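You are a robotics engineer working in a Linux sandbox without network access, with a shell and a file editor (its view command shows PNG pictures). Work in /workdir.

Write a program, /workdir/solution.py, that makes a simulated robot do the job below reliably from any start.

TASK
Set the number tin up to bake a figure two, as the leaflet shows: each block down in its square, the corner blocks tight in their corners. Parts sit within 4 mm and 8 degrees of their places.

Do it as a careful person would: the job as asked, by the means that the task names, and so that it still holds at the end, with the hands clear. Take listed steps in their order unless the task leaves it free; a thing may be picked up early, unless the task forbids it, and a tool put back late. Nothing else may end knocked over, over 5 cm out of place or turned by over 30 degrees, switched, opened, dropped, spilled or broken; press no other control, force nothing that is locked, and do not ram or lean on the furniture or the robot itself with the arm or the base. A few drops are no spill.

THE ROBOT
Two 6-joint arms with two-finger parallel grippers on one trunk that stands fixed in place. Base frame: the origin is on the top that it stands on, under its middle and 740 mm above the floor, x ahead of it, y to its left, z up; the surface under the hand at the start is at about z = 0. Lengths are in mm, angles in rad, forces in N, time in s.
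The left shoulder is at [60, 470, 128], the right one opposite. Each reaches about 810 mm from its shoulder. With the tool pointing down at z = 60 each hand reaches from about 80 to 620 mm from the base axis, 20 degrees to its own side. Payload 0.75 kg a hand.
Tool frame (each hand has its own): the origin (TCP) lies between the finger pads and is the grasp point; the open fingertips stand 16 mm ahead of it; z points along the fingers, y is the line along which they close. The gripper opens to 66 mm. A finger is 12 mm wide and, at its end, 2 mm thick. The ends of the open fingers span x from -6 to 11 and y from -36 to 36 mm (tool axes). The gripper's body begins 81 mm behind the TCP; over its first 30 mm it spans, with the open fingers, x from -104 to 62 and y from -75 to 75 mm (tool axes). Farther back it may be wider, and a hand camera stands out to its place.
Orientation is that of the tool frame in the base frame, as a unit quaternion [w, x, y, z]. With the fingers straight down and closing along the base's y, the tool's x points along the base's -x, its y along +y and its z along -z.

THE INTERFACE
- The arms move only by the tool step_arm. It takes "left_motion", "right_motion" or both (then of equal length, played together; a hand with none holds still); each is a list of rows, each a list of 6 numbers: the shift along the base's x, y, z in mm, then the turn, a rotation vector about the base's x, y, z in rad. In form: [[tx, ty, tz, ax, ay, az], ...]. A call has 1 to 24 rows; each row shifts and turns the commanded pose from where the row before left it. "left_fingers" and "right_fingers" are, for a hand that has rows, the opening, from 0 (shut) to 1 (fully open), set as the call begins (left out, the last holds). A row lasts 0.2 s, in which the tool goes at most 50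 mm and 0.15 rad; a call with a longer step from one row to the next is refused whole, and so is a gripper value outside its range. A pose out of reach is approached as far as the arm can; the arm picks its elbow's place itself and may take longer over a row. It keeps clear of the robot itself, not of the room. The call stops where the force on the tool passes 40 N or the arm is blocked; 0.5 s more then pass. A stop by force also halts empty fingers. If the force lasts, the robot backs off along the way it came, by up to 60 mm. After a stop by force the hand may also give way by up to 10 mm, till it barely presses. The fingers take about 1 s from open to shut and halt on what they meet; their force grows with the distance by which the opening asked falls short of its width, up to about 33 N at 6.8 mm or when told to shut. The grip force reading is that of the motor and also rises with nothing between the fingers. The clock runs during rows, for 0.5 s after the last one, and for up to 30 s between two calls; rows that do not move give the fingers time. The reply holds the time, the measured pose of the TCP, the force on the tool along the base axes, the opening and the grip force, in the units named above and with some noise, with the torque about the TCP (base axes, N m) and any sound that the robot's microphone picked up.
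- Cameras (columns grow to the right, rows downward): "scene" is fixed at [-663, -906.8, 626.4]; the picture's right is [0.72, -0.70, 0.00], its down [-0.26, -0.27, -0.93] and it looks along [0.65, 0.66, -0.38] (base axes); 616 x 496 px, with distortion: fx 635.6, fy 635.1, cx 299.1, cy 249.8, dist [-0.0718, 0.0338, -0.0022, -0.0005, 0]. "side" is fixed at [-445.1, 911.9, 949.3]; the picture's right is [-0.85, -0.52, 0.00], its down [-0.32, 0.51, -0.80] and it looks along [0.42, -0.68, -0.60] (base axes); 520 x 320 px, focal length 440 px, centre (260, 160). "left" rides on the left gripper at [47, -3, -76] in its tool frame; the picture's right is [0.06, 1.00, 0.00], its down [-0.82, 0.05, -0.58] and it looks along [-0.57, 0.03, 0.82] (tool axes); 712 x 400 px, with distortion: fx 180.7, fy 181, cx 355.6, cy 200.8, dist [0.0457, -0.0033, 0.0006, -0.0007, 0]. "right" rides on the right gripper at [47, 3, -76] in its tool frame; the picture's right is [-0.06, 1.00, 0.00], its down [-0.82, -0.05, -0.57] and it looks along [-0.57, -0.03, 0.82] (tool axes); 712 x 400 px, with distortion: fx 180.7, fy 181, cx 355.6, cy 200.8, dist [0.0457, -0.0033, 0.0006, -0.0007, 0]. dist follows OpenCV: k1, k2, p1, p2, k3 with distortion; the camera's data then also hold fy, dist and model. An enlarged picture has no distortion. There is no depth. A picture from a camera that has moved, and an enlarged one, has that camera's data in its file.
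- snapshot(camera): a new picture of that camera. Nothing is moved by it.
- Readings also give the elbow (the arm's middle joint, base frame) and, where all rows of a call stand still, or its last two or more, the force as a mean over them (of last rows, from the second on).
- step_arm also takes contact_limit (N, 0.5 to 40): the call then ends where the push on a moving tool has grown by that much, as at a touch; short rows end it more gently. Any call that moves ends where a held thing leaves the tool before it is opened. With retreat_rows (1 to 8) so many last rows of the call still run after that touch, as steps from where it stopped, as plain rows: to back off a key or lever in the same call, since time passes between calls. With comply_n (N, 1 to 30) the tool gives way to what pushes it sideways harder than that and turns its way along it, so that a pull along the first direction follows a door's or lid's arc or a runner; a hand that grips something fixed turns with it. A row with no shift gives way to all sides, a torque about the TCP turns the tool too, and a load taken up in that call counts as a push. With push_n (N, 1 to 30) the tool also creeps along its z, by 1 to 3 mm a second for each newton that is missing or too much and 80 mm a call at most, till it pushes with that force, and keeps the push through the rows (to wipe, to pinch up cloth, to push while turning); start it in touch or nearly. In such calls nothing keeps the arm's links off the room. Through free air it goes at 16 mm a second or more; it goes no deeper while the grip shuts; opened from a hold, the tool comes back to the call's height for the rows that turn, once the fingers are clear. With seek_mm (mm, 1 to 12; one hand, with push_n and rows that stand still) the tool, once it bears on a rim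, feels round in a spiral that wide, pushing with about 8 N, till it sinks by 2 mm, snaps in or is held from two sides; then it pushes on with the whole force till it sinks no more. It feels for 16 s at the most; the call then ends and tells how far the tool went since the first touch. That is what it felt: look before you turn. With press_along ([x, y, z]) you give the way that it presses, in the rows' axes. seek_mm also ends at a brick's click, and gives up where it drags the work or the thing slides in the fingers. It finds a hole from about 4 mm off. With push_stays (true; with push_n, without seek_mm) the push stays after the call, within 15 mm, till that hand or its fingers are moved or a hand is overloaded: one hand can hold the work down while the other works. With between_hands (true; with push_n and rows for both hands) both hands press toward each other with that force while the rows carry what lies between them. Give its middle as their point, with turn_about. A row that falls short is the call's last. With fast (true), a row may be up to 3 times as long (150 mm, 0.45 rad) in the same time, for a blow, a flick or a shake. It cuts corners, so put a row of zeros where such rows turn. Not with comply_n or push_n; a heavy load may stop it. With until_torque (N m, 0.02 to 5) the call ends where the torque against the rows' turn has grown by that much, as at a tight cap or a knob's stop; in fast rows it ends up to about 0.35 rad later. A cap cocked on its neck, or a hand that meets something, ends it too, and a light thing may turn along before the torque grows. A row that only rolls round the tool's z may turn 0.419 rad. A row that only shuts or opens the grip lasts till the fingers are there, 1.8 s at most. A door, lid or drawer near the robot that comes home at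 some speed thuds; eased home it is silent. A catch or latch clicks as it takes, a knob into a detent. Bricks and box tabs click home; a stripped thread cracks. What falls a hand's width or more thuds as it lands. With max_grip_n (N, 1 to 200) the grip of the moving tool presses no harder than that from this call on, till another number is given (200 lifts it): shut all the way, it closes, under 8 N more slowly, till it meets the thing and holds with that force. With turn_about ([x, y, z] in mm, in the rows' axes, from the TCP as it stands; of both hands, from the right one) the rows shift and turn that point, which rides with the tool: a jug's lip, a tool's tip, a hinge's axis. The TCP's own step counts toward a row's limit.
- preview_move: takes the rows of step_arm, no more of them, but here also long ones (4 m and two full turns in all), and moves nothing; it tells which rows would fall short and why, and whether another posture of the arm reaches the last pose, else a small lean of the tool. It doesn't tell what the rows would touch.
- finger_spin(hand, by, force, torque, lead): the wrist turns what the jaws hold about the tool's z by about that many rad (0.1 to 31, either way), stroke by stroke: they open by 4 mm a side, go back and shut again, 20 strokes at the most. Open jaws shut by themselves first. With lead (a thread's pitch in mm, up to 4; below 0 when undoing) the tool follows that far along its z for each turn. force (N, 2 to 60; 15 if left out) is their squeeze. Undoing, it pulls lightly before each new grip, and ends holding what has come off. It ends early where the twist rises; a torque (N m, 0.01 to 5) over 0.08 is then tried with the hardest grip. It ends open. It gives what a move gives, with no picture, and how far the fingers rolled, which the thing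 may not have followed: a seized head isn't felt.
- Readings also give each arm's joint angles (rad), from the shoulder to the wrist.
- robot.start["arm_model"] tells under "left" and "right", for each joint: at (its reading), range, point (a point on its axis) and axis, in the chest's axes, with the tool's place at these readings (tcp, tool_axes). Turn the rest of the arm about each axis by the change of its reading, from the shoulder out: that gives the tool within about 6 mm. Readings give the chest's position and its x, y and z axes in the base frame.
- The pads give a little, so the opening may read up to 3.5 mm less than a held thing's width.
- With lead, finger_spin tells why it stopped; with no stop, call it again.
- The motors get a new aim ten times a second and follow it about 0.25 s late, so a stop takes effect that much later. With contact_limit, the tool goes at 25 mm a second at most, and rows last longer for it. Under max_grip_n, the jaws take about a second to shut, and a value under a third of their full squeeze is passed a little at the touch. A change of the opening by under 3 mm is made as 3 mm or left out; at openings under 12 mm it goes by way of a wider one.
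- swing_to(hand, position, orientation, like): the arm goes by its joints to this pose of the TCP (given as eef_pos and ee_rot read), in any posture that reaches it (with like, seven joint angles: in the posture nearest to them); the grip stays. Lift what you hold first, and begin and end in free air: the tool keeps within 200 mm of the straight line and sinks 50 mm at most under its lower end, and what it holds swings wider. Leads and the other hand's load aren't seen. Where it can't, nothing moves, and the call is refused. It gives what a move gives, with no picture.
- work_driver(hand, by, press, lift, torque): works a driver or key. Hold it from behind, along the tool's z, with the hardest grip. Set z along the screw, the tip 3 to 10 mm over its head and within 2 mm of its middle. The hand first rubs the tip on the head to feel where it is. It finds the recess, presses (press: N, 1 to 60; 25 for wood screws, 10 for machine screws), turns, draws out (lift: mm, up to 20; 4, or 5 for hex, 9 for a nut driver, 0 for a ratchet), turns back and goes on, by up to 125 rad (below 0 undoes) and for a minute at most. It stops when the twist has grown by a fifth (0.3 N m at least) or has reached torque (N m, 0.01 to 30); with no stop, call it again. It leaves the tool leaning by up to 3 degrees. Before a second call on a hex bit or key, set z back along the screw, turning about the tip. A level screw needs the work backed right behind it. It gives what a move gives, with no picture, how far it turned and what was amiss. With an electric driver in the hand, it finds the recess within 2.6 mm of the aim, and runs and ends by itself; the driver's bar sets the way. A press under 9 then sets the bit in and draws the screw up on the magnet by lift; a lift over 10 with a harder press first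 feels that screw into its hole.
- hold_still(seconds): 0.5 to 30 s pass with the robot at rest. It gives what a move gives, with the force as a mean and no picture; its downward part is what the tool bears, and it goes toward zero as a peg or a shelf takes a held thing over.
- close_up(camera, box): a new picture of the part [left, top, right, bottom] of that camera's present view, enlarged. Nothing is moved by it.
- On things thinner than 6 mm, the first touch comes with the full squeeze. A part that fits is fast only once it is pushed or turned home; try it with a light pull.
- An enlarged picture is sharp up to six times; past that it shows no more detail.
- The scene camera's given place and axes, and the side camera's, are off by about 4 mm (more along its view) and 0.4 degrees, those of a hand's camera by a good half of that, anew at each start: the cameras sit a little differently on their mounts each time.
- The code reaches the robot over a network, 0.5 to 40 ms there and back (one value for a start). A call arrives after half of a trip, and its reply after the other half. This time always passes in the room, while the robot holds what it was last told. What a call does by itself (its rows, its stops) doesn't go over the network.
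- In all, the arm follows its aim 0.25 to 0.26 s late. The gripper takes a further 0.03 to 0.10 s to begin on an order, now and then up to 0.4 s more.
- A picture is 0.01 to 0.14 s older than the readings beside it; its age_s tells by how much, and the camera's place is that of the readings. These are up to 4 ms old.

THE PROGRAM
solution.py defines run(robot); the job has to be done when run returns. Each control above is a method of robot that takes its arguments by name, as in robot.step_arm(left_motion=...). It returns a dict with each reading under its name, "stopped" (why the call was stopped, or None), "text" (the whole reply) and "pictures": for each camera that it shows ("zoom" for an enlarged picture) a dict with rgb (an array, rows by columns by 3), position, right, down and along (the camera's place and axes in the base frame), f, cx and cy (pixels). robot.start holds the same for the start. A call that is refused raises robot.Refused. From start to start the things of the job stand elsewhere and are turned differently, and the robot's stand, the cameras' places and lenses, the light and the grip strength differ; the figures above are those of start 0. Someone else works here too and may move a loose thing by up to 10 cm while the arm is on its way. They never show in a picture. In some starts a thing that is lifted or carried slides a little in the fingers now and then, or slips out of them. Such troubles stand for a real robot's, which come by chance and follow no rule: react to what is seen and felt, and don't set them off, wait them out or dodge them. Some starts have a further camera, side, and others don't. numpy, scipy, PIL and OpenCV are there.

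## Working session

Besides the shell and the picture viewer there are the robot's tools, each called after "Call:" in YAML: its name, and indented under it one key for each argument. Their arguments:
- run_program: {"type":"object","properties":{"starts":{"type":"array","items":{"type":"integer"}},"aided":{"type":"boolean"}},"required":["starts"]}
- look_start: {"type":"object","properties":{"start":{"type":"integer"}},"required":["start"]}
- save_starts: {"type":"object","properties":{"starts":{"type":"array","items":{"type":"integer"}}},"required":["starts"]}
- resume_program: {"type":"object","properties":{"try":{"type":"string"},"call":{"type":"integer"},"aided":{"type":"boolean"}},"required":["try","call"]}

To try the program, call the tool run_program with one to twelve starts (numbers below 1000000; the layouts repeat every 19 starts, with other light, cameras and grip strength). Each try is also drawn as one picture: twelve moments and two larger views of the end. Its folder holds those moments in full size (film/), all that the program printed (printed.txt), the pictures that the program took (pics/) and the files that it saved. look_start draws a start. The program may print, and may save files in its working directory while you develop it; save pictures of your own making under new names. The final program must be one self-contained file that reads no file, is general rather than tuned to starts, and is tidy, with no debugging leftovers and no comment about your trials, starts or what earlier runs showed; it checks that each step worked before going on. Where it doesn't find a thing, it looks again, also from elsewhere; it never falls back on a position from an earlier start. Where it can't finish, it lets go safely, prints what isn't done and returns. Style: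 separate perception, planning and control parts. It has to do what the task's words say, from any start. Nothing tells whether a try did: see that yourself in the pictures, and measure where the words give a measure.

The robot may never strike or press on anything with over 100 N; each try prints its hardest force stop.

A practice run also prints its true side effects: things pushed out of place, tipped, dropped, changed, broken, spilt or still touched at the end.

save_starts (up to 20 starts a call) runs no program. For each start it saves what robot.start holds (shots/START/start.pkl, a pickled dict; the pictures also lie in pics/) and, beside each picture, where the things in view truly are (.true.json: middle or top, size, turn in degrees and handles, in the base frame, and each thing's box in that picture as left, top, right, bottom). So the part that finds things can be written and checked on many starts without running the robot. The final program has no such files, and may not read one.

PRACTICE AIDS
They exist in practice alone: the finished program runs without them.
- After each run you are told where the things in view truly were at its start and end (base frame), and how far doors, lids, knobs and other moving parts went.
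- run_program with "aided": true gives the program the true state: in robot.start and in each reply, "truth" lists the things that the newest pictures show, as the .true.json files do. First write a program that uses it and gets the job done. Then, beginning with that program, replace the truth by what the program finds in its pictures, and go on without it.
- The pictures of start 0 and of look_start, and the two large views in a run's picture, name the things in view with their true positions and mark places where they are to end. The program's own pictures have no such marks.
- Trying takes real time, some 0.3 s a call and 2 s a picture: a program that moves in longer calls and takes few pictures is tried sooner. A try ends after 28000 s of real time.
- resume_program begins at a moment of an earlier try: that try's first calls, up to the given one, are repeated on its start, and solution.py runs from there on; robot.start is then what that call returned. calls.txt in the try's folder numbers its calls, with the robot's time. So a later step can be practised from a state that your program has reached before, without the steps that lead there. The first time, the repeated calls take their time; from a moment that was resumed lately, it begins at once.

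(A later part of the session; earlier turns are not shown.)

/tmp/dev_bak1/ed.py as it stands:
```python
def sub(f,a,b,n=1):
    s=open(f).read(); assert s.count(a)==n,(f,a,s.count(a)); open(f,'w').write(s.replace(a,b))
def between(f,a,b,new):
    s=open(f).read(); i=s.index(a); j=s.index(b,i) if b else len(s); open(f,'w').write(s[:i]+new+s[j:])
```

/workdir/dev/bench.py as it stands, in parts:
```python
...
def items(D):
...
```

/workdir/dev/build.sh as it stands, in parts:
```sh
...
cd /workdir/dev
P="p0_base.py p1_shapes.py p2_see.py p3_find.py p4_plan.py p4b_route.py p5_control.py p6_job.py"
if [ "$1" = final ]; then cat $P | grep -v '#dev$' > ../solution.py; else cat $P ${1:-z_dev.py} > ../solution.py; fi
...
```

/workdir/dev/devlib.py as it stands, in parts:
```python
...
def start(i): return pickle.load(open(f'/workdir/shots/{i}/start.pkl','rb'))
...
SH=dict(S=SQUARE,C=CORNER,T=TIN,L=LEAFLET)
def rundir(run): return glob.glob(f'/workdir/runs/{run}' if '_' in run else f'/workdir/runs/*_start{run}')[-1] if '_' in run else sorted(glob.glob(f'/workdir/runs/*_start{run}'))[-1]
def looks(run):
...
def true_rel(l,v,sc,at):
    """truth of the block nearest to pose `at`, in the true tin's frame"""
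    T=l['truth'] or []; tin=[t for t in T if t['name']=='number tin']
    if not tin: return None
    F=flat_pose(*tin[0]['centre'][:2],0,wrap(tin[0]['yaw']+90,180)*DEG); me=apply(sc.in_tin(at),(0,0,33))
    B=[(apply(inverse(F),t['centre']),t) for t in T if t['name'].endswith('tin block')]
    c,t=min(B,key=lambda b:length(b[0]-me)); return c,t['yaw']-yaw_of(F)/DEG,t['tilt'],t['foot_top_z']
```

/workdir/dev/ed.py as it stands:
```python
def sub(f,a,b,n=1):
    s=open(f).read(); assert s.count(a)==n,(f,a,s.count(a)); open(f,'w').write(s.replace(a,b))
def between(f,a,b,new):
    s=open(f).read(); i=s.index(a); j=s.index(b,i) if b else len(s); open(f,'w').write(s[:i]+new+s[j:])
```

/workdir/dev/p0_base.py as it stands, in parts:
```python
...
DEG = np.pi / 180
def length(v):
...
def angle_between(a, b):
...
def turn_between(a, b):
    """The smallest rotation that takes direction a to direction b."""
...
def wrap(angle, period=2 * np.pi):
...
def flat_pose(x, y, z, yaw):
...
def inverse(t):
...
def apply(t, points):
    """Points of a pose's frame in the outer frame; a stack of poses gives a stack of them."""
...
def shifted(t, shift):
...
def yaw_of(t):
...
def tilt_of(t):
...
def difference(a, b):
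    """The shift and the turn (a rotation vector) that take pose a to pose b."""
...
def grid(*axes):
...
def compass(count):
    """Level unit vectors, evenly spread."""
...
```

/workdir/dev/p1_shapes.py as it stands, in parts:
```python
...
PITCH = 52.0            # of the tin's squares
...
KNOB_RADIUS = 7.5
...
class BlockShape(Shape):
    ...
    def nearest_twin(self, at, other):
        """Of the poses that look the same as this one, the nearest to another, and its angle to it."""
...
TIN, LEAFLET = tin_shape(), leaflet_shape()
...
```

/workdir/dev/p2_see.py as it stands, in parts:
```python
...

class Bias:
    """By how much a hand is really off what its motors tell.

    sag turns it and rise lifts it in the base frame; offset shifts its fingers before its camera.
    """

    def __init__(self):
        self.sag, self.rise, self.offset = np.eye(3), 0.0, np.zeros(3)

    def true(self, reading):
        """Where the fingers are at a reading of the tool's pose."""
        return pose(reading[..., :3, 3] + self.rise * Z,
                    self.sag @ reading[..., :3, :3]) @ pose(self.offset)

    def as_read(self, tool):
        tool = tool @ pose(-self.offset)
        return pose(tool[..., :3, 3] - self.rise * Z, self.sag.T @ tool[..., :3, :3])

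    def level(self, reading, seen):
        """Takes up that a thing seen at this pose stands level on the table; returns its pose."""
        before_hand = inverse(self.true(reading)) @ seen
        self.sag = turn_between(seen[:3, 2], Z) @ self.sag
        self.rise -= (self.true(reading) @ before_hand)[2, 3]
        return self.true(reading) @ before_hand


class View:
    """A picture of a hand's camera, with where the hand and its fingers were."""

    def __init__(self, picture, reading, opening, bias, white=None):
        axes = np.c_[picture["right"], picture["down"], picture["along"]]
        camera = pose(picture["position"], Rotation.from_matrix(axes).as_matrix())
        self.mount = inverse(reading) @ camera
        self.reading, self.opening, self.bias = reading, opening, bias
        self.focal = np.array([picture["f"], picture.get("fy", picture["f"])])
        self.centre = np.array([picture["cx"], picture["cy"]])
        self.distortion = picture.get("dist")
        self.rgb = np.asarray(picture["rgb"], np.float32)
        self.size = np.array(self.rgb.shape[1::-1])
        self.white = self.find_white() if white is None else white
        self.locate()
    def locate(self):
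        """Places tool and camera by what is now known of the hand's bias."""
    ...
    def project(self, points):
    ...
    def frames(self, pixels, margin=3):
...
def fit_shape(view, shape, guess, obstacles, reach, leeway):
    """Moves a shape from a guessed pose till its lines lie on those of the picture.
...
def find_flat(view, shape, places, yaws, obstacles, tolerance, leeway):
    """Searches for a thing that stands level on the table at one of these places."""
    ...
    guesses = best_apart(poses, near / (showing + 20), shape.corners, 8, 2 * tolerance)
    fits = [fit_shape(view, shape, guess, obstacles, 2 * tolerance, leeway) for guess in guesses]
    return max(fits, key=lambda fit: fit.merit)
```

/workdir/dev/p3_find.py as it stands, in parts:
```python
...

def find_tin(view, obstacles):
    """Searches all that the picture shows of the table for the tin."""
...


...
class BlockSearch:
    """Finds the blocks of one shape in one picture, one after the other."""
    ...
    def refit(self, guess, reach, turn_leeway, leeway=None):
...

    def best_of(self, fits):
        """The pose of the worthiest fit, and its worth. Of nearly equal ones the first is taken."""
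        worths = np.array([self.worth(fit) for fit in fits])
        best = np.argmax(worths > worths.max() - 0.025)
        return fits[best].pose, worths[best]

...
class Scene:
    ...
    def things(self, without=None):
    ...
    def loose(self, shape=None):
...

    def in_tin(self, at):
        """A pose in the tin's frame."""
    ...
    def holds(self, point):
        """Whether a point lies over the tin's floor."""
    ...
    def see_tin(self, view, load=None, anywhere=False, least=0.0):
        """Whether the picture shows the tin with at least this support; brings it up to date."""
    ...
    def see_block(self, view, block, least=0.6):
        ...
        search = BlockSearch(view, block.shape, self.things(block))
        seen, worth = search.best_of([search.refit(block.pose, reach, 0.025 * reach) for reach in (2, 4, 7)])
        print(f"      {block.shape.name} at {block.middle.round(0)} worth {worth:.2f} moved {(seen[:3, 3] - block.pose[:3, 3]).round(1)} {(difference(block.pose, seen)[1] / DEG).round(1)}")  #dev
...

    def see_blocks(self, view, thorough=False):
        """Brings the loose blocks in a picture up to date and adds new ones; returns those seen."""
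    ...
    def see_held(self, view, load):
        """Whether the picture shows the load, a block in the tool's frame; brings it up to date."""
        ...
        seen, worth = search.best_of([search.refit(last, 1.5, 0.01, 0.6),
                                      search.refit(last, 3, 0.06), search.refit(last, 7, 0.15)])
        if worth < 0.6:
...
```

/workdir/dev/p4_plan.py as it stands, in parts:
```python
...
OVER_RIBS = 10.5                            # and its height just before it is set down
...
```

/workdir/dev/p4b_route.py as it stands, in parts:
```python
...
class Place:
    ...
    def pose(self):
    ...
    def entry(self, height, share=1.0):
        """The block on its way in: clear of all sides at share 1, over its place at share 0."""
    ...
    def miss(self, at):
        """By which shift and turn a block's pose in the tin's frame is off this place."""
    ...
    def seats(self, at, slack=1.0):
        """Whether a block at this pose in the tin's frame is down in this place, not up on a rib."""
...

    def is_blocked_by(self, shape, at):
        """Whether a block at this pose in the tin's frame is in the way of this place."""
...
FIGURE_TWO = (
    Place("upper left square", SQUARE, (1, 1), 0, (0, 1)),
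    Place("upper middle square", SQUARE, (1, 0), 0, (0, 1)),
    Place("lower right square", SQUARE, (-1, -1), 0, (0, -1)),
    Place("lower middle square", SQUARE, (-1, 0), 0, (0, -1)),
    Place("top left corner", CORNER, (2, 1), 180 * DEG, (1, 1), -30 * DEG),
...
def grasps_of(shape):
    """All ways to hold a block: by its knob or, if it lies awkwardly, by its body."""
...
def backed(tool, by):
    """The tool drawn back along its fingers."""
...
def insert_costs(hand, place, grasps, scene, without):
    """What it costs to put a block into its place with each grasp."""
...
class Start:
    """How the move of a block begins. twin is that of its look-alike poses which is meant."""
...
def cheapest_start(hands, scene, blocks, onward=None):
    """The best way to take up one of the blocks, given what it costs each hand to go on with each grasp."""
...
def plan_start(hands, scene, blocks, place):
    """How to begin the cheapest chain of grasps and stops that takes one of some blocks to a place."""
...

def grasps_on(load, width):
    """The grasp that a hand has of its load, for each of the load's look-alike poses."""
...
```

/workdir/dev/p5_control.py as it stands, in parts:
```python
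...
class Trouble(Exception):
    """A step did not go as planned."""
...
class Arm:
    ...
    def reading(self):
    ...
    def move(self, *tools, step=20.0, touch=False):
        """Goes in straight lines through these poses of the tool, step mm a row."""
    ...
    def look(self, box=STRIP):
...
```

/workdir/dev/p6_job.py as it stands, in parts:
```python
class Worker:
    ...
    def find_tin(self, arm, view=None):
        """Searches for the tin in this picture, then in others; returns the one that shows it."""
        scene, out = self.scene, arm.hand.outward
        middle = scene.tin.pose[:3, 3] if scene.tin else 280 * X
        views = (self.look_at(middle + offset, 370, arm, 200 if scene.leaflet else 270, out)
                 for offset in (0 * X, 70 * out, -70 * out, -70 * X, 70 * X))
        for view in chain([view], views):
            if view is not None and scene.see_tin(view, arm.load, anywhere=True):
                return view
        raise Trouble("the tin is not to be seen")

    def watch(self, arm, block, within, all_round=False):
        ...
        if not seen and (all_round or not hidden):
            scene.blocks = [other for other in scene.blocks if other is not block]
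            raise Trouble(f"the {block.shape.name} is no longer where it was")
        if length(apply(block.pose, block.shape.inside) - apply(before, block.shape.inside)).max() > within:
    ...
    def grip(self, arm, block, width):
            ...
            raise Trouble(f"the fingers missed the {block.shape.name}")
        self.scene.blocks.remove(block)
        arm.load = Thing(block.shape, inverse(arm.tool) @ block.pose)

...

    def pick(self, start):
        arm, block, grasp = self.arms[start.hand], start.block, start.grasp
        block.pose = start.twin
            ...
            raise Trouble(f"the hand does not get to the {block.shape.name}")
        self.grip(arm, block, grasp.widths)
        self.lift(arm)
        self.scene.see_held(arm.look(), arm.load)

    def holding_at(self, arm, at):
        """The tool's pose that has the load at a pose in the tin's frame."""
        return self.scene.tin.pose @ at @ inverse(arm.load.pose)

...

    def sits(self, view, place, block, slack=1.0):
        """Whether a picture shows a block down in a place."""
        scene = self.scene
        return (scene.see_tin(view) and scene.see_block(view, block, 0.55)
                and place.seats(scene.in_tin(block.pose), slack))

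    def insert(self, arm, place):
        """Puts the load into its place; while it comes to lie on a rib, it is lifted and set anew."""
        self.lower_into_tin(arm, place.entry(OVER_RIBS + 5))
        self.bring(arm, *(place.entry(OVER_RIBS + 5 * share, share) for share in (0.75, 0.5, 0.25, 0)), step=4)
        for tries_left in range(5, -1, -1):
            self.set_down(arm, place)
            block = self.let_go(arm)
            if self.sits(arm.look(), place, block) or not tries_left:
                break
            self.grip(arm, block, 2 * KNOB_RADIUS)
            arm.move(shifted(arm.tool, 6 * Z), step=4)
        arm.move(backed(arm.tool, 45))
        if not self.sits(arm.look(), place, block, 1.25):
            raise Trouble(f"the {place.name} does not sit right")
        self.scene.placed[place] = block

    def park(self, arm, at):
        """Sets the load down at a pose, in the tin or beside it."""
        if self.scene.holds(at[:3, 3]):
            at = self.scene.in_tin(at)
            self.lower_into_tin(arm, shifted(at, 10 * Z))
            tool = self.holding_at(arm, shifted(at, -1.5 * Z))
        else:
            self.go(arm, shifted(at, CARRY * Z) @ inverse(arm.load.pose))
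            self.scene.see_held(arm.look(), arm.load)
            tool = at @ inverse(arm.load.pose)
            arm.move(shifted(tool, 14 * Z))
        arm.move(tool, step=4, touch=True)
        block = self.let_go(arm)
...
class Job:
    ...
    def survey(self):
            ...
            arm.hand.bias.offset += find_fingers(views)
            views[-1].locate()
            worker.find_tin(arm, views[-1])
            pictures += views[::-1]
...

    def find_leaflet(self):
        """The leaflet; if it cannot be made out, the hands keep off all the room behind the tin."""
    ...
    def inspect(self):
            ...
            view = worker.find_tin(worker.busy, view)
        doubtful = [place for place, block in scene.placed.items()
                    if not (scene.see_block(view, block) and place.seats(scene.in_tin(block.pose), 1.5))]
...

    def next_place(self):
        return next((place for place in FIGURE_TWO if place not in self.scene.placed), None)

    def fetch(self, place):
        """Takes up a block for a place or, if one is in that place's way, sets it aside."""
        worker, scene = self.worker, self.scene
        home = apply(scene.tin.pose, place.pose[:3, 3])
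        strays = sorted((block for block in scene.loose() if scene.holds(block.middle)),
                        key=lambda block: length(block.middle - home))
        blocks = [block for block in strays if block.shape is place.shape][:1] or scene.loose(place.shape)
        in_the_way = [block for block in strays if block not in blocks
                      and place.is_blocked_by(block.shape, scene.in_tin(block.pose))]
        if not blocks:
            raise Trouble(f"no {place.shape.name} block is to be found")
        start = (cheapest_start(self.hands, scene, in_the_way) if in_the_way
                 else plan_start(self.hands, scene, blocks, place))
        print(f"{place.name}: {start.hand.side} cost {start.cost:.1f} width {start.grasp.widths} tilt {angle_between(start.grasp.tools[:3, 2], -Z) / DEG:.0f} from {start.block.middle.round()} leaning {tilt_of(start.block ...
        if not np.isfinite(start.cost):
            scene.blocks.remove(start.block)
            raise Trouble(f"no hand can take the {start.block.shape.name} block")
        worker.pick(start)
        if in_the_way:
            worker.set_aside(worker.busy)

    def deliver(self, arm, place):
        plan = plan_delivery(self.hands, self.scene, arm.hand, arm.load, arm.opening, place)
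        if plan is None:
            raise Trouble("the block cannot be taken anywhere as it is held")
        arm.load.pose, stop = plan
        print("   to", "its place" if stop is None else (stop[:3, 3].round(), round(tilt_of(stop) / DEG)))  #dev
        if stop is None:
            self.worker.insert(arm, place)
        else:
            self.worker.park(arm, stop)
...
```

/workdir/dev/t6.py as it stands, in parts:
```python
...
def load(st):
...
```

View /tmp/v.png

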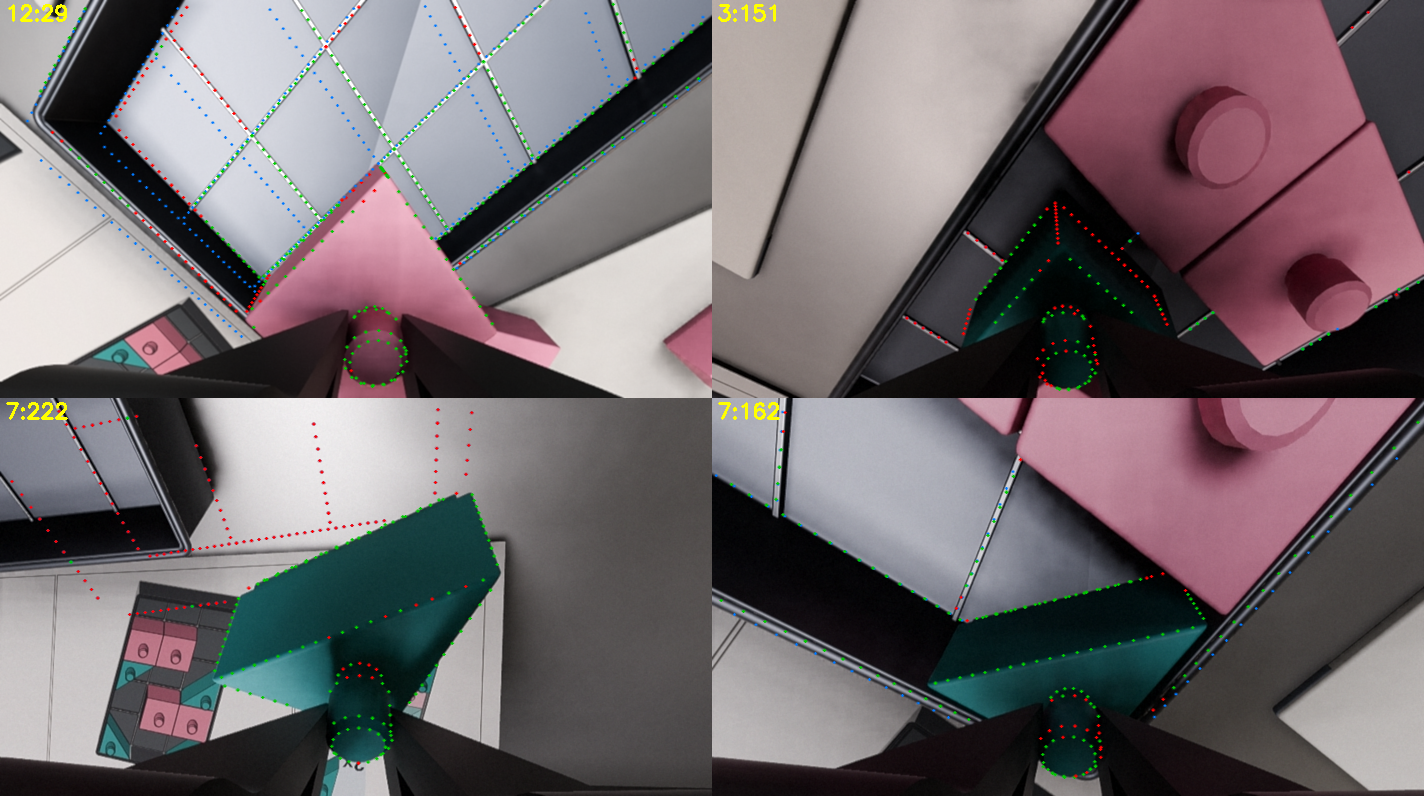

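```bash
cd /workdir/dev; ls /workdir/runs; python - <<'E'
from devlib import *
import collections
for run in ['010_start%d'%s for s in range(30)]+['011_start%d'%s for s in range(30)]+['012_start%d'%s for s in range(30)]+['013_start%d'%s for s in range(30)]:
    if not glob.glob('/workdir/runs/'+run): continue
    try: L=looks(run)
    except Exception as e: print(run,'ERR',repr(e)[:80]); continue
    c=collections.Counter()
    for n,l in L.items():
        T=l.get('truth') or []; tin=[t for t in T if t['name']=='number tin']
        if not tin: continue
        F=flat_pose(*tin[0]['centre'][:2],0,wrap(tin[0]['yaw']+90,180)*DEG)
        for t in T:
            if t['name'].endswith('tin block'):
                p=apply(inverse(F),t['centre'])
                if abs(p[0])<125 and abs(p[1])<75 and p[2]<41 and not l['load'] and (t['tilt']>0 or p[2]>37): c[(t['name'][0],tuple(p.round(1)),t['tilt'])]+=1
    print(run,len(L),list(L.values())[0].keys() if 0 else '',[(k[0],*map(float,k[1]),k[2],v) for k,v in c.items()])
print([t for t in l['truth']][:3])
E
```

```text
002_start4
003_start4
004_start1
005_start4
006_start4
007_start4
008_start4
009_start19
009_start20
009_start21
009_start22
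009_start23
009_start24
009_start25
009_start26
009_start27
009_start28
010_start12
011_start12
011_start25
011_start27
012_start12
012_start7
013_start12
013_start3
013_start7
010_start12 66  [('s', -52.0, -51.0, 38.0, 4, 6), ('s', -52.0, 2.0, 38.0, 4, 4), ('s', -52.0, -52.0, 38.0, 4, 4)]
011_start12 ERR AssertionError((6, 0))
011_start25 ERR AssertionError((6, 0))
011_start27 ERR AssertionError((6, 0))
012_start7 3  []
012_start12 72  [('s', 50.0, 52.0, 38.0, 5, 1), ('s', -52.0, 0.0, 38.0, 4, 1), ('s', 51.0, -1.0, 38.0, 2, 1), ('c', 98.0, 46.0, 39.0, 2, 1)]
013_start3 312  [('c', 8.0, -40.0, 40.0, 7, 8), ('c', 105.0, 50.0, 38.0, 2, 1)]
013_start7 171  [('c', 104.0, 51.0, 38.0, 3, 1), ('c', 103.0, 51.0, 38.0, 3, 1), ('c', 7.0, -40.0, 40.0, 7, 4)]
013_start12 134  []
[{'name': 'number tin', 'centre': [268.0, 9.0, 25.0], 'size': [163.0, 267.0, 50.0], 'yaw': -90.0, 'tilt': 0, 'foot_top_z': [0.0, 50.0]}, {'name': 'square tin block', 'centre': [215.0, -43.0, 37.0], 'size': [51.0, 51.0, 66.0], 'yaw': 0.0, 'tilt': 0, 'foot_top_z': [4.0, 70.0]}, {'name': 'square tin block', 'centre': [320.0, 9.0, 37.0], 'size': [51.0, 51.0, 66.0], 'yaw': 180.0, 'tilt': 0, 'foot_top_z': [4.0, 70.0]}]
```

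```bash
cd /workdir/runs; grep -h "Trying again" 013*/log.txt | sort | uniq -c; for s in 3; do grep -n -B14 "met something" /workdir/runs/013_start$s/log.txt | cut -c1-150; done; cat 013_start3/printed.txt | tail -30 | cut -c1-200
```

```text
      1 Trying again: a move was stopped: stopped in row 5 (left hand): the held thing left the tool; the commanded pose is now the measured one.
      1 Trying again: a move was stopped: stopped in row 6 (left hand): the force on the tool passed its limit at 40 N (the readings are from after the stop); the commanded pose is now the measured one.
      1 Trying again: the block does not get over its place.
      4 Trying again: the block met something on its way into the tin.
      1 Trying again: the corner has moved.
      1 Trying again: the corner is no longer where it was.
      1 Trying again: the fingers missed the corner.
      2 Trying again: the middle left corner does not sit right.
      1 Trying again: the middle right corner does not sit right.
      4 Trying again: the tin is not where it was.
      2 Trying again: the top left corner does not sit right.
      1 Trying again: the top right corner does not sit right.
758-      held worth 0.90 moved [-0.3  1.  -0.4] [-0.3  0.2 -0. ]
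759-      tin near hits 61 support 0.29
760-      tin hits 189 support 0.82 moved [ -3.8  -6.2 -12.6] [2.2 0.8 0.2]
761-   z 98: off aim [ 2.2  8.9 12.9] [-2.3 -1.1 -0.6]
762-    [pic 526]
763-      held worth 0.90 moved [-0.1  0.1  0.1] [-0.  -0.1 -0.1]
764-      tin near hits 144 support 0.78
765-      tin hits 144 support 0.78 moved [ 1.3  2.8 -0.8] [ 0.  -0.  -0.5]
766-   z 60: off aim [-1.5 -1.8  1.1] [-0.   0.4  0.6]
767-    [pic 530]
768-      held worth 0.89 moved [ 0.  -0.6  0.1] [ 0.4 -0.1 -0. ]
769-      tin near hits 77 support 0.56
770-      tin hits 129 support 0.98 moved [1.6 1.7 5.1] [-3.7 -0.3 -0.6]
771-   z 15: off aim [ 0.5 -1.8 -6.7] [4.1 0.5 0.8]
772:Trying again: the block met something on its way into the tin.
--
989-      tin hits 232 support 0.94 moved [ 0.   0.3 -0.1] [-0.   0.   0.1]
990-   z 98: off aim [ 0.1 -0.8  3.6] [-1.1  0.3 -1.1]
991-    [pic 675]
992-      held worth 0.72 moved [ 0.3 -0.3 -0.8] [ 0.1 -1.3 -0. ]
993-      tin hits 185 support 0.96 moved [-0.  -0.2 -0.4] [-0.1  0.  -0. ]
994-   z 60: off aim [ 1.6 -3.   4.8] [-1.6 -0.5 -0.1]
995-    [pic 677]
996-      held worth 0.70 moved [-2.5  1.4 -3.1] [-1.9 -3.3  0.1]
997-      tin hits 179 support 0.96 moved [-0.1  0.2  0. ] [-0. -0. -0.]
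998-   z 60: off aim [ 0.8 -0.9  1.8] [-2.3 -2.7  0. ]
999-    [pic 679]
1000-      held worth 0.76 moved [ 0.3 -0.4  6.8] [-0.2  4.7 -0. ]
1001-      tin hits 119 support 0.90 moved [-0.  -0.3 -0.4] [ 0.  -0.1 -0. ]
1002-   z 16: off aim [-0.4  1.2 -5.9] [ 4.5  1.2 -0. ]
1003:Trying again: the block met something on its way into the tin.
--
1157-      tin anywhere hits 259 support 0.94 at [327.  71.   2.]
1158-   to its place
1159-    [pic 761]
1160-      held worth 0.86 moved [ 0.7  0.4 -0.1] [-0.1  0.9  0.1]
1161-      tin hits 131 support 1.00 moved [-1.5  0.4 -1.3] [ 0.3  0.  -0. ]
1162-   z 98: off aim [ 1.2 -1.2  0.3] [-0.5 -0.7 -0.1]
1163-    [pic 763]
1164-      held worth 0.87 moved [-0.  -0.1 -0. ] [ 0.2  0.3 -0.1]
1165-      tin hits 110 support 0.99 moved [-0.1  0.2 -0.2] [ 0.1 -0.  -0. ]
1166-   z 60: off aim [ 2. -1.  3.] [-0.2 -0.7 -0.2]
1167-    [pic 767]
1168-      held worth 0.86 moved [-1.9  1.2 -3.1] [-1.3 -4.5  0.1]
1169-      tin hits 94 support 0.87 moved [ 0.3 -0.1 -0.4] [ 0.1 -0.  -0. ]
1170-   z 16: off aim [ 4.3 -1.8 29.2] [-2.6  3.1 -0.3]
1171:Trying again: the block met something on its way into the tin.
--
1202-      held worth 0.87 moved [-0.3  0.3  2.3] [-0.9  1.1 -0.7]
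1203-   to its place
1204-    [pic 792]
1205-      held worth 0.86 moved [-0.2  0.1 -0.5] [ 0.1  0.  -0.1]
1206-      tin hits 148 support 0.99 moved [0.9 1.9 0.5] [ 0.3 -0.1 -0. ]
1207-   z 98: off aim [-1.3 -2.7 -2.3] [-0.2  0.5 -0.1]
1208-    [pic 794]
1209-      held worth 0.84 moved [-0.  -0.2 -0.1] [-0.  -0.1 -0.1]
1210-      tin hits 125 support 0.90 moved [ 0.2 -0.2 -0.5] [ 0.   0.2 -0. ]
1211-   z 60: off aim [ 0.7 -1.1  2.9] [-0.4 -0.7  0.4]
1212-    [pic 797]
1213-      held worth 0.80 moved [ 1.1 -2.1 -4.4] [ 2.6 -0.7  1.6]
1214-      tin hits 113 support 0.97 moved [-0.1 -0.1 -0.5] [-0.1  0.1 -0. ]
1215-   z 16: off aim [ 1.8 -2.4 28.1] [-3.8 -0.6 -2.2]
1216:Trying again: the block met something on its way into the tin.
Trying again: the tin is not where it was.
Trying again: the tin is not where it was.
Trying again: a move was stopped: stopped in row 5 (left hand): the held thing left the tool; the commanded pose is now the measured one.
Trying again: the top left corner does not sit right.
Trying again: the top left corner does not sit right.
Trying again: the block met something on its way into the tin.
Trying again: the middle right corner does not sit right.
Trying again: the block met something on its way into the tin.
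Trying again: a move was stopped: stopped in row 6 (left hand): the force on the tool passed its limit at 40 N (the readings are from after the stop); the commanded pose is now the measured one.
Trying again: the block met something on its way into the tin.
Trying again: the block met something on its way into the tin.
Trying again: the middle left corner does not sit right.
calls 905 looks 312 real s 1995
```

```bash
cd /workdir/dev; python t21.py 3:763,767,794,797,677,679 | grep -v "^  "; python sumry.py 3 | tail -22 | cut -c1-260
```

```text
-- 3:763,767,794,797,677,679 763 tool [381. 117. 129.] left
-- 3:763,767,794,797,677,679 767 tool [384. 119. 107.] left
-- 3:763,767,794,797,677,679 794 tool [381. 117. 129.] left
-- 3:763,767,794,797,677,679 797 tool [384. 118. 105.] left
-- 3:763,767,794,797,677,679 677 tool [318.   6. 121.] left
-- 3:763,767,794,797,677,679 679 tool [320.   5.  75.] left
@339 Trying again: the top left corner does not sit right. S343 [0.1 0 -0.9] [0.3 -0.3 0.8] S343 [0.3 -0.7 -1.3] [0 -0 0.1] S343 [-0.4 -1.5 -2] [-1.3 0.7 -1] S343 [-0.3 0.2 -2.1] [-0.2 -0.1 0.1]
@343 top left corner: left cost 4.6 width 15.0 tilt 0 from [434 132 36] leaning 2 S371 [-1.5 2.1 1.4] [1.4 0.1 -0] S383 [1.3 -3 1.6] [-1 -1.9 -0.7] S393 [1.1 -3 2.1] [-1.2 -2.2 -1.4] S405 [0 0.7 3.2] [0.3 -0.8 -0.5] S415 [1.4 -3.4 1.5] [-1.3 -1.9 -1] S427 [-3.
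@429 Trying again: the top left corner does not sit right. S432 [0 0.1 -0.9] [0.2 -0.5 1.1] S432 [0.4 -0.1 -2.1] [0.8 0.1 -0.1] S432 [-0.5 -1.3 -2.4] [-1.1 0.7 -1.1] S432 [-0.5 -0.6 -2.9] [-0.8 -0.2 0.2]
@432 top left corner: left cost 6.4 width 15.0 tilt 15 from [433 132 34] leaning 1 S463 [-0.1 -1.7 -2.1] [0.3 0.6 -0.3] S475 [-0.6 0.1 -0.9] [-0.6 0.5 0.5] S477 [-0.2 0 -2] [-0.6 -0 -0]
@477 top right corner: right cost 9.1 width 15.0 tilt 30 from [221 -287 24] leaning 2 S508 [-0.3 0.4 -1.3] [1 0.9 0] S510 [0.8 -0 -1.8] [0.4 -0.1 0.1]
@510 middle left corner: right cost 7.9 width 15.0 tilt 15 from [386 -195 35] leaning 2 | to (array([340., 34., 5]), 0)
@530 Trying again: the block met something on its way into the tin. | to (array([336., 34., 5]), 0)
@548 middle left corner: left cost 3.1 width 15.0 tilt 0 from [332 22 29] leaning 0 S579 [0.6 1.2 1] [1 -0.5 0.1] S581 [1 1.3 -1.1] [0.6 -0.2 0.3]
@581 middle right corner: right cost 3.1 width 15.0 tilt 15 from [357 -343 20] leaning 1 S609 [-2.2 0.6 -0.7] [1.2 1.2 -0.1] S621 [0.2 0 -1.2] [-0.1 -0.1 0.6] S623 [0.9 -3 1] [-3.1 -0.6 0]
@623 Trying again: the middle right corner does not sit right. S627 [1.8 0.9 -2.4] [0.2 -1.2 0.2] S627 [0.4 -0.5 -0.9] [0.1 -0 -0.2] S627 [-0.2 -0.5 -0.9] [-0.4 0.1 -0.4] S627 [-0.2 -0 -1.5] [-0.6 -0.2 0.3] S627 [0.3 0.4 -1.1] [-0.3 -0.5 0.2] S627 [1.3 -0.6 -1
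@629 middle left corner: left cost 2.9 width 15.0 tilt 0 from [335 134 34] leaning 2 S658 [1.1 0.1 -0.5] [0.1 -0.2 -0.1] S660 [2 -1.2 1.6] [-0.1 -0.8 0.1]
@660 middle right corner: left cost 2.9 width 15.0 tilt 0 from [317 11 34] leaning 3
@679 Trying again: the block met something on its way into the tin. S698 [1.1 0.8 -0.4] [-0.4 -0.1 0.8] S700 [1.4 0.5 -1.3] [-0.5 -0.3 0.8] S702 [0.1 -0 0.5] [-0 -0.2 0.2] S702 [0.3 0 -1.5] [0.8 0.1 -0] S702 [0.1 -1.2 -0.9] [-1.1 -0.3 -0.6] S702 [-0.5 -0.8 -2.
@704 middle left corner: left cost 3.7 width 15.0 tilt 0 from [335 131 30] leaning 2 S730 [0.6 1 -0.8] [0.1 -0.2 0.4] S732 [0.4 1.1 -1.1] [0.5 -0.1 0.3] S735 [-0.6 1.7 2.8] [1.8 0.3 0.1] S735 [0.3 -0.4 -1.4] [0.4 0.1 -0.1] S735 [-0.1 -1.5 -1.1] [-1.3 -0.1 -0.6
@737 upper left square: left cost 1.6 width 15.0 tilt 0 from [377 125 31] leaning 1
@752 Trying again: a move was stopped: stopped in row 6 (left hand): the force on the tool passed its limit at 40 N
@767 Trying again: the block met something on its way into the tin. S779 [0.3 -0.2 -1.5] [0.5 0.3 0.3] S779 [-0.1 -1.2 -1.1] [-1.1 -0.2 -0.5] S779 [-0.4 -0.6 -2.7] [-1 -0.2 0.3] S779 [0.8 0.5 -1.5] [-0.1 -0.7 0.1] S779 [1.4 -0.6 -2.3] [0.4 -0.3 0.4] S779 [1 -0
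@779 upper left square: left cost 1.8 width 15.0 tilt 0 from [239 261 33] leaning 1
@797 Trying again: the block met something on its way into the tin. S808 [0.4 -0.2 -1.6] [0.6 0.3 0.1] S808 [-0.2 -1.1 -1] [-1 0 -0.7] S808 [-0.3 -0.7 -2.7] [-1 -0.2 0.3] S808 [0.5 0.6 -1.1] [0 -0.7 0.2] S808 [1.4 -1.1 -3.1] [0.2 0.1 0.3] S808 [0.9 -0.2 -2.2] 
@808 upper left square: left cost 1.9 width 15.0 tilt 0 from [209 289 30] leaning 0 S840 [-0.3 0.4 3] [-0.5 2.3 0.2] S851 [-0.1 -1.5 6.7] [-3 3.5 0.3] S861 [-0 -1.2 -0.7] [-0.2 -0.6 -0.1] S863 [-0.1 0.5 0.7] [1.4 -0.1 -0.2] S865 [0.4 -0.6 -1.7] [0.4 0.4 0.3] S
@867 middle left corner: left cost 3.7 width 15.0 tilt 0 from [331 133 30] leaning 2 S894 [1 1 -0.9] [0.3 -0.7 -0.4] S896 [0.4 0.6 2.6] [0.3 -0.9 -0.3]
@896 Trying again: the middle left corner does not sit right. S900 [0.3 -0.1 -1.6] [0.8 0.4 0.2] S900 [-0.4 -0.8 -0.9] [-0.7 0.1 -0.4] S900 [-0.4 -0.3 -3] [-0.5 -0.2 0.3] S900 [0.8 0.4 -1.2] [-0.1 -0.9 0.1] S900 [1.2 -0.7 -2.2] [0.3 -0.1 0.3] S900 [0.9 -0.2 -2
```

View /tmp/v.png

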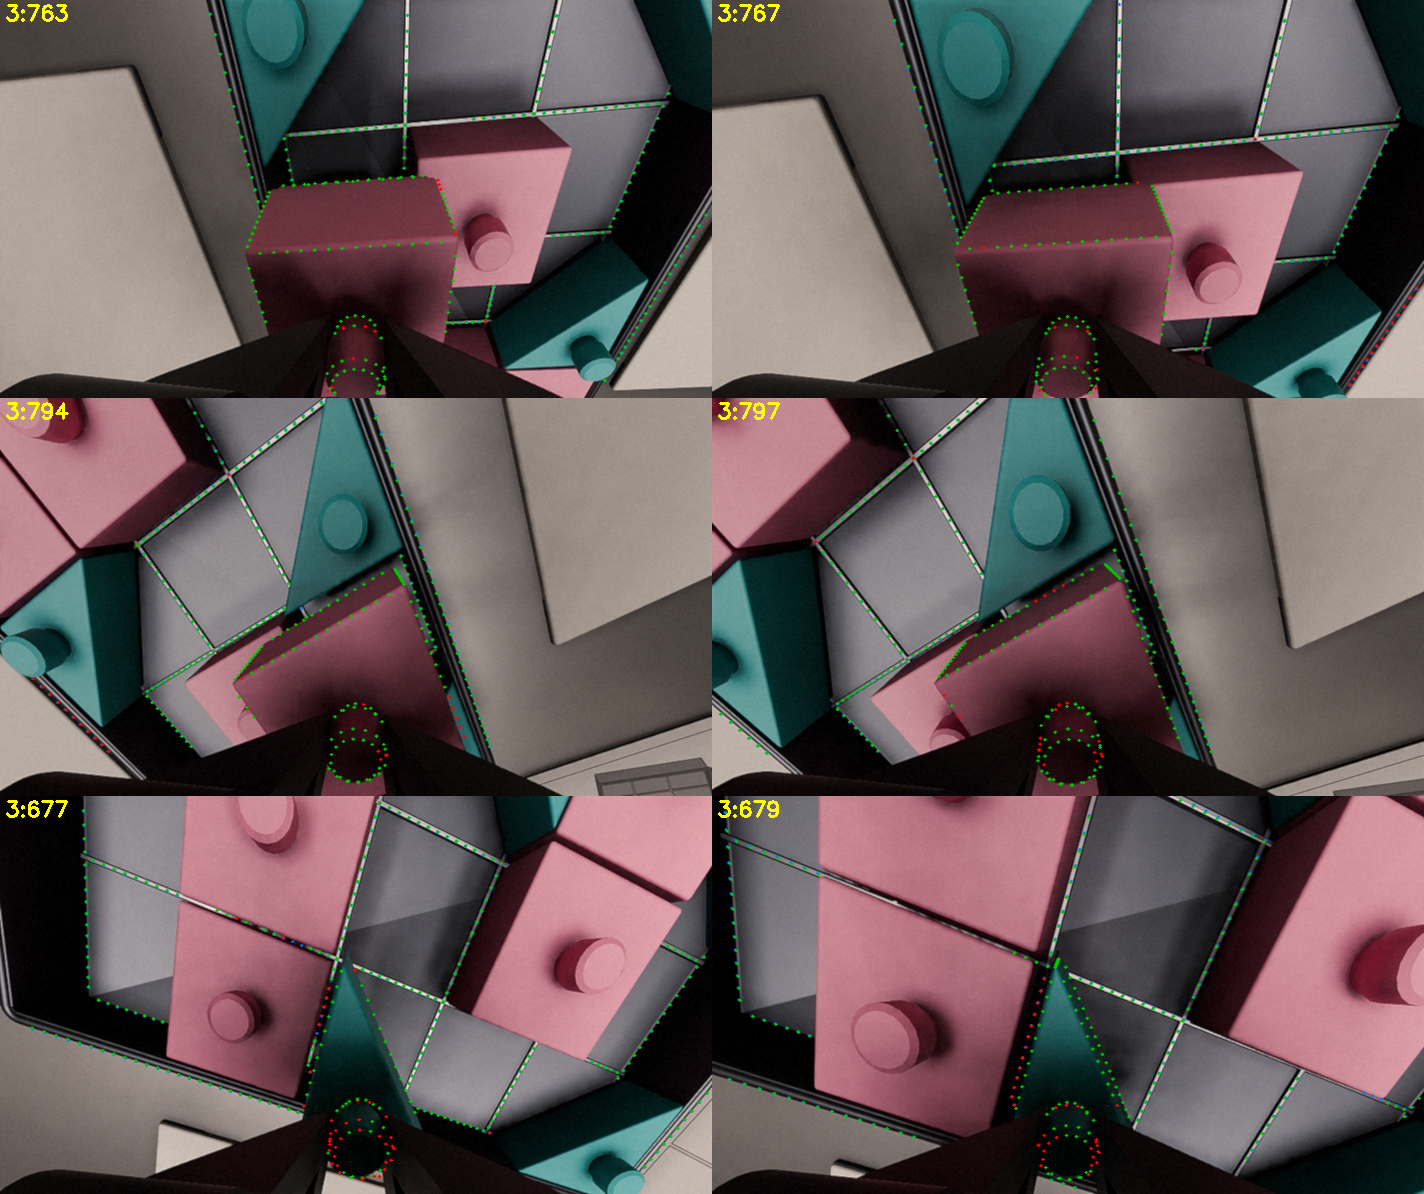

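```bash
cd /workdir/dev; cp -r /workdir/dev /tmp/dev_bak2; python - <<'E'
from ed import *
f='p2_see.py'
between(f,"class Bias:","class View:",'''class Bias:
    """By how much a hand is really off what its motors tell.

    sag turns it and rise lifts it in the base frame; offset shifts its fingers before its camera.
    """

    def __init__(self):
        self.sag, self.rise, self.offset = np.eye(3), 0.0, np.zeros(3)
        self.levelled_at = None     # the reading at which sag and rise were last found
        self.first = None           # what they were found to be the first time

    def true(self, reading):
        """Where the fingers are at a reading of the tool's pose."""
        return pose(reading[..., :3, 3] + self.rise * Z,
                    self.sag @ reading[..., :3, :3]) @ pose(self.offset)

    def as_read(self, tool):
        tool = tool @ pose(-self.offset)
        return pose(tool[..., :3, 3] - self.rise * Z, self.sag.T @ tool[..., :3, :3])

    def doubt(self, reading):
        """0 where the hand was last levelled, and up to 1 far from there."""
        if self.levelled_at is None:
            return 1.0
        shift, spin = difference(self.levelled_at, reading)
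        return min(length(shift) / 250 + length(spin) / 1.5, 1.0)

    def level(self, reading, seen):
        """Takes up that a thing seen at this pose stands level on the table; returns its pose."""
        before_hand = inverse(self.true(reading)) @ seen
        self.sag = turn_between(seen[:3, 2], Z) @ self.sag
        self.rise -= (self.true(reading) @ before_hand)[2, 3]
        self.levelled_at, self.first = reading, self.first or (self.sag, self.rise)
        return self.true(reading) @ before_hand

    def forget(self):
        """Goes back to what was found the first time."""
        if self.first:
            (self.sag, self.rise), self.levelled_at = self.first, None


''')
between(f,"    fits = [fit_shape(view, shape, guess, obstacles, 2 * tolerance","",'''    fits = [fit_shape(view, shape, guess, obstacles, 2 * tolerance, leeway) for guess in guesses]
    return polished(view, shape, best_fit(fits), obstacles, leeway)


def best_fit(fits):
    return max(fits, key=lambda fit: fit.merit)


def polished(view, shape, fit, obstacles, leeway):
    """A fit made anew from where it ended, for as long as that makes it better."""
    while (again := fit_shape(view, shape, fit.pose, obstacles, 6, leeway)).merit > 1.03 * fit.merit:
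        fit = again
    return fit
''')
f='p3_find.py'
between(f,"def find_tin(view","def find_leaflet",'''def on_right_squares(view, fit, obstacles, leeway):
    """Shifts a fit of the tin by whole squares, for as long as that makes it better."""
    while True:
        other = best_fit([fit_shape(view, TIN, fit.pose @ pose(PITCH * way), obstacles, 6, leeway)
                          for way in compass(4)])
        if other.merit <= 1.03 * fit.merit:
            return fit
        fit = polished(view, TIN, other, obstacles, leeway)


def find_tin(view, obstacles):
    """Searches all that the picture shows of the table for the tin."""
    places = grid(np.arange(80, 520, 8), np.arange(-300, 300, 8))
    places = places[view.frames(view.project(np.c_[places, np.zeros(len(places))]))]
    if not len(places):
        return None
    leeway = (30, 30, 10, 0.1, 0.1, 0.1)
    fit = find_flat(view, TIN, places, np.arange(-40, 41, 4) * DEG, obstacles, 8, leeway)
    fit = on_right_squares(view, fit, obstacles, leeway)
    print(f"      tin anywhere hits {fit.hits} support {fit.support:.2f} at {fit.pose[:3, 3].round()}")  #dev
    return fit if fit.support > 0.6 and fit.hits > 120 and tilt_of(fit.pose) < 12 * DEG else None


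def find_tin_again(view, last, obstacles):
    """Finds the tin within half a square of its last pose."""
    doubt = view.bias.doubt(view.reading)
    level = np.array([0.8, 0.004, 0.004]) + doubt * np.array([4, 0.035, 0.035])
    fit = fit_shape(view, TIN, last, obstacles, 3.5, (2 + 6 * doubt, 2 + 6 * doubt, *level, 0.015 + 0.03 * doubt))
    if fit.support < 0.85:
        print(f"      tin near hits {fit.hits} support {fit.support:.2f} doubt {doubt:.2f}")  #dev
        steps = np.arange(-24, 25, 4)
        far = find_flat(view, TIN, last[:2, 3] + grid(steps, steps),
                        yaw_of(last) + np.arange(-8, 9, 2) * DEG, obstacles, 4, (10, 10, *level, 0.05))
        if far.merit > (1.5 - 0.45 * doubt) * fit.merit:
            fit = far
    print(f"      tin hits {fit.hits} support {fit.support:.2f} moved {(fit.pose[:3, 3] - last[:3, 3]).round(1)} {(difference(last, fit.pose)[1] / DEG).round(1)}")  #dev
    return fit if fit.support > 0.65 and fit.hits > 12 + 30 * doubt else None


''')
sub(f,'''    def best_of(self, fits):
        """The pose of the worthiest fit, and its worth. Of nearly equal ones the first is taken."""
        worths = np.array([self.worth(fit) for fit in fits])
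        best = np.argmax(worths > worths.max() - 0.025)
''','''    def refits(self, guess):
        return [self.refit(guess, reach, 0.025 * reach) for reach in (2, 4, 7)]

    def best_of(self, fits, head_start=0.0):
        """The pose of the worthiest fit, and its worth. Of nearly equal ones the first is taken."""
        worths = np.array([self.worth(fit) for fit in fits])
        print("        worths", worths.round(2)) if head_start else None  #dev
        best = np.argmax(worths > worths.max() - 0.025) if worths[0] < worths.max() - head_start else 0
''')
sub(f,"search.best_of([search.refit(block.pose, reach, 0.025 * reach) for reach in (2, 4, 7)])","search.best_of(search.refits(block.pose))")
sub(f,'''    def see_blocks(self, view''','''    def see_seated(self, view, block, seat):
        """Like see_block, for a block that is taken to be down in a seat unless it looks otherwise."""
        search = BlockSearch(view, block.shape, self.things(block))
        seat = block.shape.nearest_twin(self.tin.pose @ seat, block.pose)[0]
        down = fit_shape(view, block.shape, seat, search.obstacles, 2.5, (1.5, 1.5, 0.3, 0.004, 0.004, 0.03))
        seen, worth = search.best_of([down, *search.refits(block.pose)], 0.07)
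        if worth > 0.55:
            block.pose = seen
        return worth > 0.55

    def see_blocks(self, view''')
sub(f,"search.refit(last, 3, 0.06), search.refit(last, 7, 0.15)])","search.refit(last, 3, 0.06), search.refit(last, 7, 0.15)], 0.07)")
sub(f,'''    def in_tin(self, at):''','''    def drop(self, block):
        """Forgets a block."""
        self.blocks = [other for other in self.blocks if other is not block]
        self.placed = {place: other for place, other in self.placed.items() if other is not block}

    def in_tin(self, at):''')

f='p4b_route.py'
sub(f,'''    def is_blocked_by(''','''    def is_near(self, at):
        """Whether a block at this pose in the tin's frame only needs to be set down anew."""
        shift, spin = self.miss(at)
        return length(shift) < 9 and length(spin) < 12 * DEG

    def is_blocked_by(''')

f='p6_job.py'
sub(f,'''        scene, out = self.scene, arm.hand.outward
        middle =''','''        scene, out = self.scene, arm.hand.outward
        arm.hand.bias.forget()
        middle =''')
sub(f,'''        for view in chain([view], views):
            if view is not None and scene.see_tin(view, arm.load, anywhere=True):
                return view
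''','''        for view in filter(None, chain([view], views)):
            view.locate()
            if scene.see_tin(view, arm.load, anywhere=True):
                return view
''')
sub(f,"            views[-1].locate()\n","")
sub(f,"            scene.blocks = [other for other in scene.blocks if other is not block]\n","            scene.drop(block)\n")
sub(f,"        self.scene.blocks.remove(block)\n        arm.load","        self.scene.drop(block)\n        arm.load")
sub(f,"            scene.blocks.remove(start.block)\n","            scene.drop(start.block)\n")
sub(f,"    def pick(self, start):\n","    def take_hold(self, start):\n")
sub(f,'''        self.grip(arm, block, grasp.widths)
        self.lift(arm)
        self.scene.see_held(arm.look(), arm.load)
''','''        self.grip(arm, block, grasp.widths)

    def pick(self, start):
        self.take_hold(start)
        self.lift(self.busy)
        self.scene.see_held(self.busy.look(), self.busy.load)
''')
between(f,"    def sits(self","    def park(self",'''    def sits(self, view, place, block, slack=1.0):
        """Whether a picture shows a block down in a place."""
        scene = self.scene
        return (scene.see_tin(view) and scene.see_seated(view, block, place.pose)
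                and place.seats(scene.in_tin(block.pose), slack))

    def seat(self, arm, place):
        """Sets the load down in its place; while it comes to lie on a rib, it is lifted and set anew."""
        for tries_left in range(3, -1, -1):
            self.set_down(arm, place)
            block = self.let_go(arm)
            if self.sits(arm.look(), place, block) or not tries_left:
                break
            self.grip(arm, block, 2 * KNOB_RADIUS)
            arm.move(shifted(arm.tool, 6 * Z), step=4)
        arm.move(backed(arm.tool, 45))
        if not self.sits(arm.look(), place, block, 1.25):
            raise Trouble(f"the {place.name} does not sit right")
        self.scene.placed[place] = block

    def insert(self, arm, place):
        self.lower_into_tin(arm, place.entry(OVER_RIBS + 5))
        self.bring(arm, *(place.entry(OVER_RIBS + 5 * share, share) for share in (0.75, 0.5, 0.25, 0)), step=4)
        self.seat(arm, place)

    def reseat(self, start, place):
        """Sets a block anew that is nearly in its place."""
        arm = self.arms[start.hand]
        self.take_hold(start)
        arm.load.pose = arm.load.shape.nearest_twin(arm.load.pose, inverse(arm.tool) @ self.scene.tin.pose @ place.pose)[0]
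        arm.move(shifted(arm.tool, 6 * Z), step=4)
        self.seat(arm, place)

''')
between(f,"        doubtful = [place for","    def next_place",'''        scene.placed = {place: block for place, block in scene.placed.items()
                        if scene.see_seated(view, block, place.pose) and place.seats(scene.in_tin(block.pose), 1.5)}
        scene.see_blocks(view, thorough=True)
        for place in FIGURE_TWO:
            for block in scene.loose(place.shape):
                if place not in scene.placed and place.is_near(scene.in_tin(block.pose)):
                    view = worker.look_at(block.middle, 190, lowest=110)
                    if view is not None and worker.sits(view, place, block, 1.25):
                        scene.placed[place] = block

''')
between(f,"    def fetch(self, place):","    def deliver(",'''    def fetch(self, place):
        """Takes up a block for a place or, if one is in that place's way, sets it aside."""
        worker, scene = self.worker, self.scene
        home = apply(scene.tin.pose, place.pose[:3, 3])
        strays = sorted((block for block in scene.loose() if scene.holds(block.middle)),
                        key=lambda block: length(block.middle - home))
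        blocks = [block for block in strays if block.shape is place.shape][:1] or scene.loose(place.shape)
        if not blocks:
            raise Trouble(f"no {place.shape.name} block is to be found")
        if place.is_near(scene.in_tin(blocks[0].pose)):
            worker.reseat(self.possible(plan_reseat(self.hands, scene, blocks[0], place)), place)
            return
        later = [scene.placed[other] for other in FIGURE_TWO[FIGURE_TWO.index(place):] if other in scene.placed]
        in_the_way = [block for block in strays + later if block not in blocks
                      and place.is_blocked_by(block.shape, scene.in_tin(block.pose))]
        if in_the_way:
            worker.pick(self.possible(cheapest_start(self.hands, scene, in_the_way)))
            worker.set_aside(worker.busy)
        else:
            worker.pick(self.possible(plan_start(self.hands, scene, blocks, place)))

    def possible(self, start):
        """The start of a move, if there is one; else the block has to be looked for anew."""
        print(f"{self.next_place().name}: {start.hand.side} cost {start.cost:.1f} width {start.grasp.widths} tilt {angle_between(start.grasp.tools[:3, 2], -Z) / DEG:.0f} from {start.block.middle.round()} leaning {tilt_of(start.block.pose) / DEG:.0f}")  #dev
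        if not np.isfinite(start.cost):
            self.scene.drop(start.block)
            raise Trouble(f"no hand can take the {start.block.shape.name} block")
        return start

''')
f='p4b_route.py'
sub(f,'''def grasps_on(load, width):''','''def plan_reseat(hands, scene, block, place):
    """How to take hold of a block that is nearly in its place."""
    grasps = grasps_of(place.shape)
    twin = block.shape.nearest_twin(block.pose, scene.tin.pose @ place.pose)[0]
    costs = np.array([insert_costs(hand, place, grasps, scene, block) for hand in hands])
    hand, grasp = np.unravel_index(np.argmin(costs), costs.shape)
    return Start(costs.min(), hands[hand], grasps[grasp], block, twin)


def grasps_on(load, width):''')
sub('p6_job.py',"        arm.load.pose = arm.load.shape.nearest_twin(arm.load.pose, inverse(arm.tool) @ self.scene.tin.pose @ place.pose)[0]\n","")
E
grep -n "scene.placed\|\.placed" p*.py | cut -c1-140; sed -n '/def watch/,/def grip/p' p6_job.py
```

```text
p3_find.py:172:        self.placed = {}        # those of them that were seen to sit in a place, by place
p3_find.py:183:                if block not in self.placed.values() and shape in (None, block.shape)]
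p3_find.py:188:        self.placed = {place: other for place, other in self.placed.items() if other is not block}
p6_job.py:189:        self.scene.placed[place] = block
p6_job.py:302:        scene.placed = {place: block for place, block in scene.placed.items()
p6_job.py:307:                if place not in scene.placed and place.is_near(scene.in_tin(block.pose)):
p6_job.py:310:                        scene.placed[place] = block
p6_job.py:313:        return next((place for place in FIGURE_TWO if place not in self.scene.placed), None)
p6_job.py:327:        later = [scene.placed[other] for other in FIGURE_TWO[FIGURE_TWO.index(place):] if other in scene.placed]
p6_job.py:421:            empty = [place.name for place in FIGURE_TWO if place not in self.scene.placed]
    def watch(self, arm, block, within, all_round=False):
        """Looks that a block is still within so many mm of where the hand is going for it."""
        scene, view = self.scene, arm.look()
        if scene.holds(block.middle):
            scene.see_tin(view)
        before, hidden = block.pose, scene.shown_share(view, block) < 0.45
        seen = block in scene.see_blocks(view) if all_round else scene.see_block(view, block)
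        if not seen and (all_round or not hidden):
            scene.drop(block)
            raise Trouble(f"the {block.shape.name} is no longer where it was")
        if length(apply(block.pose, block.shape.inside) - apply(before, block.shape.inside)).max() > within:
            raise Trouble(f"the {block.shape.name} has moved")

    def grip(self, arm, block, width):
```

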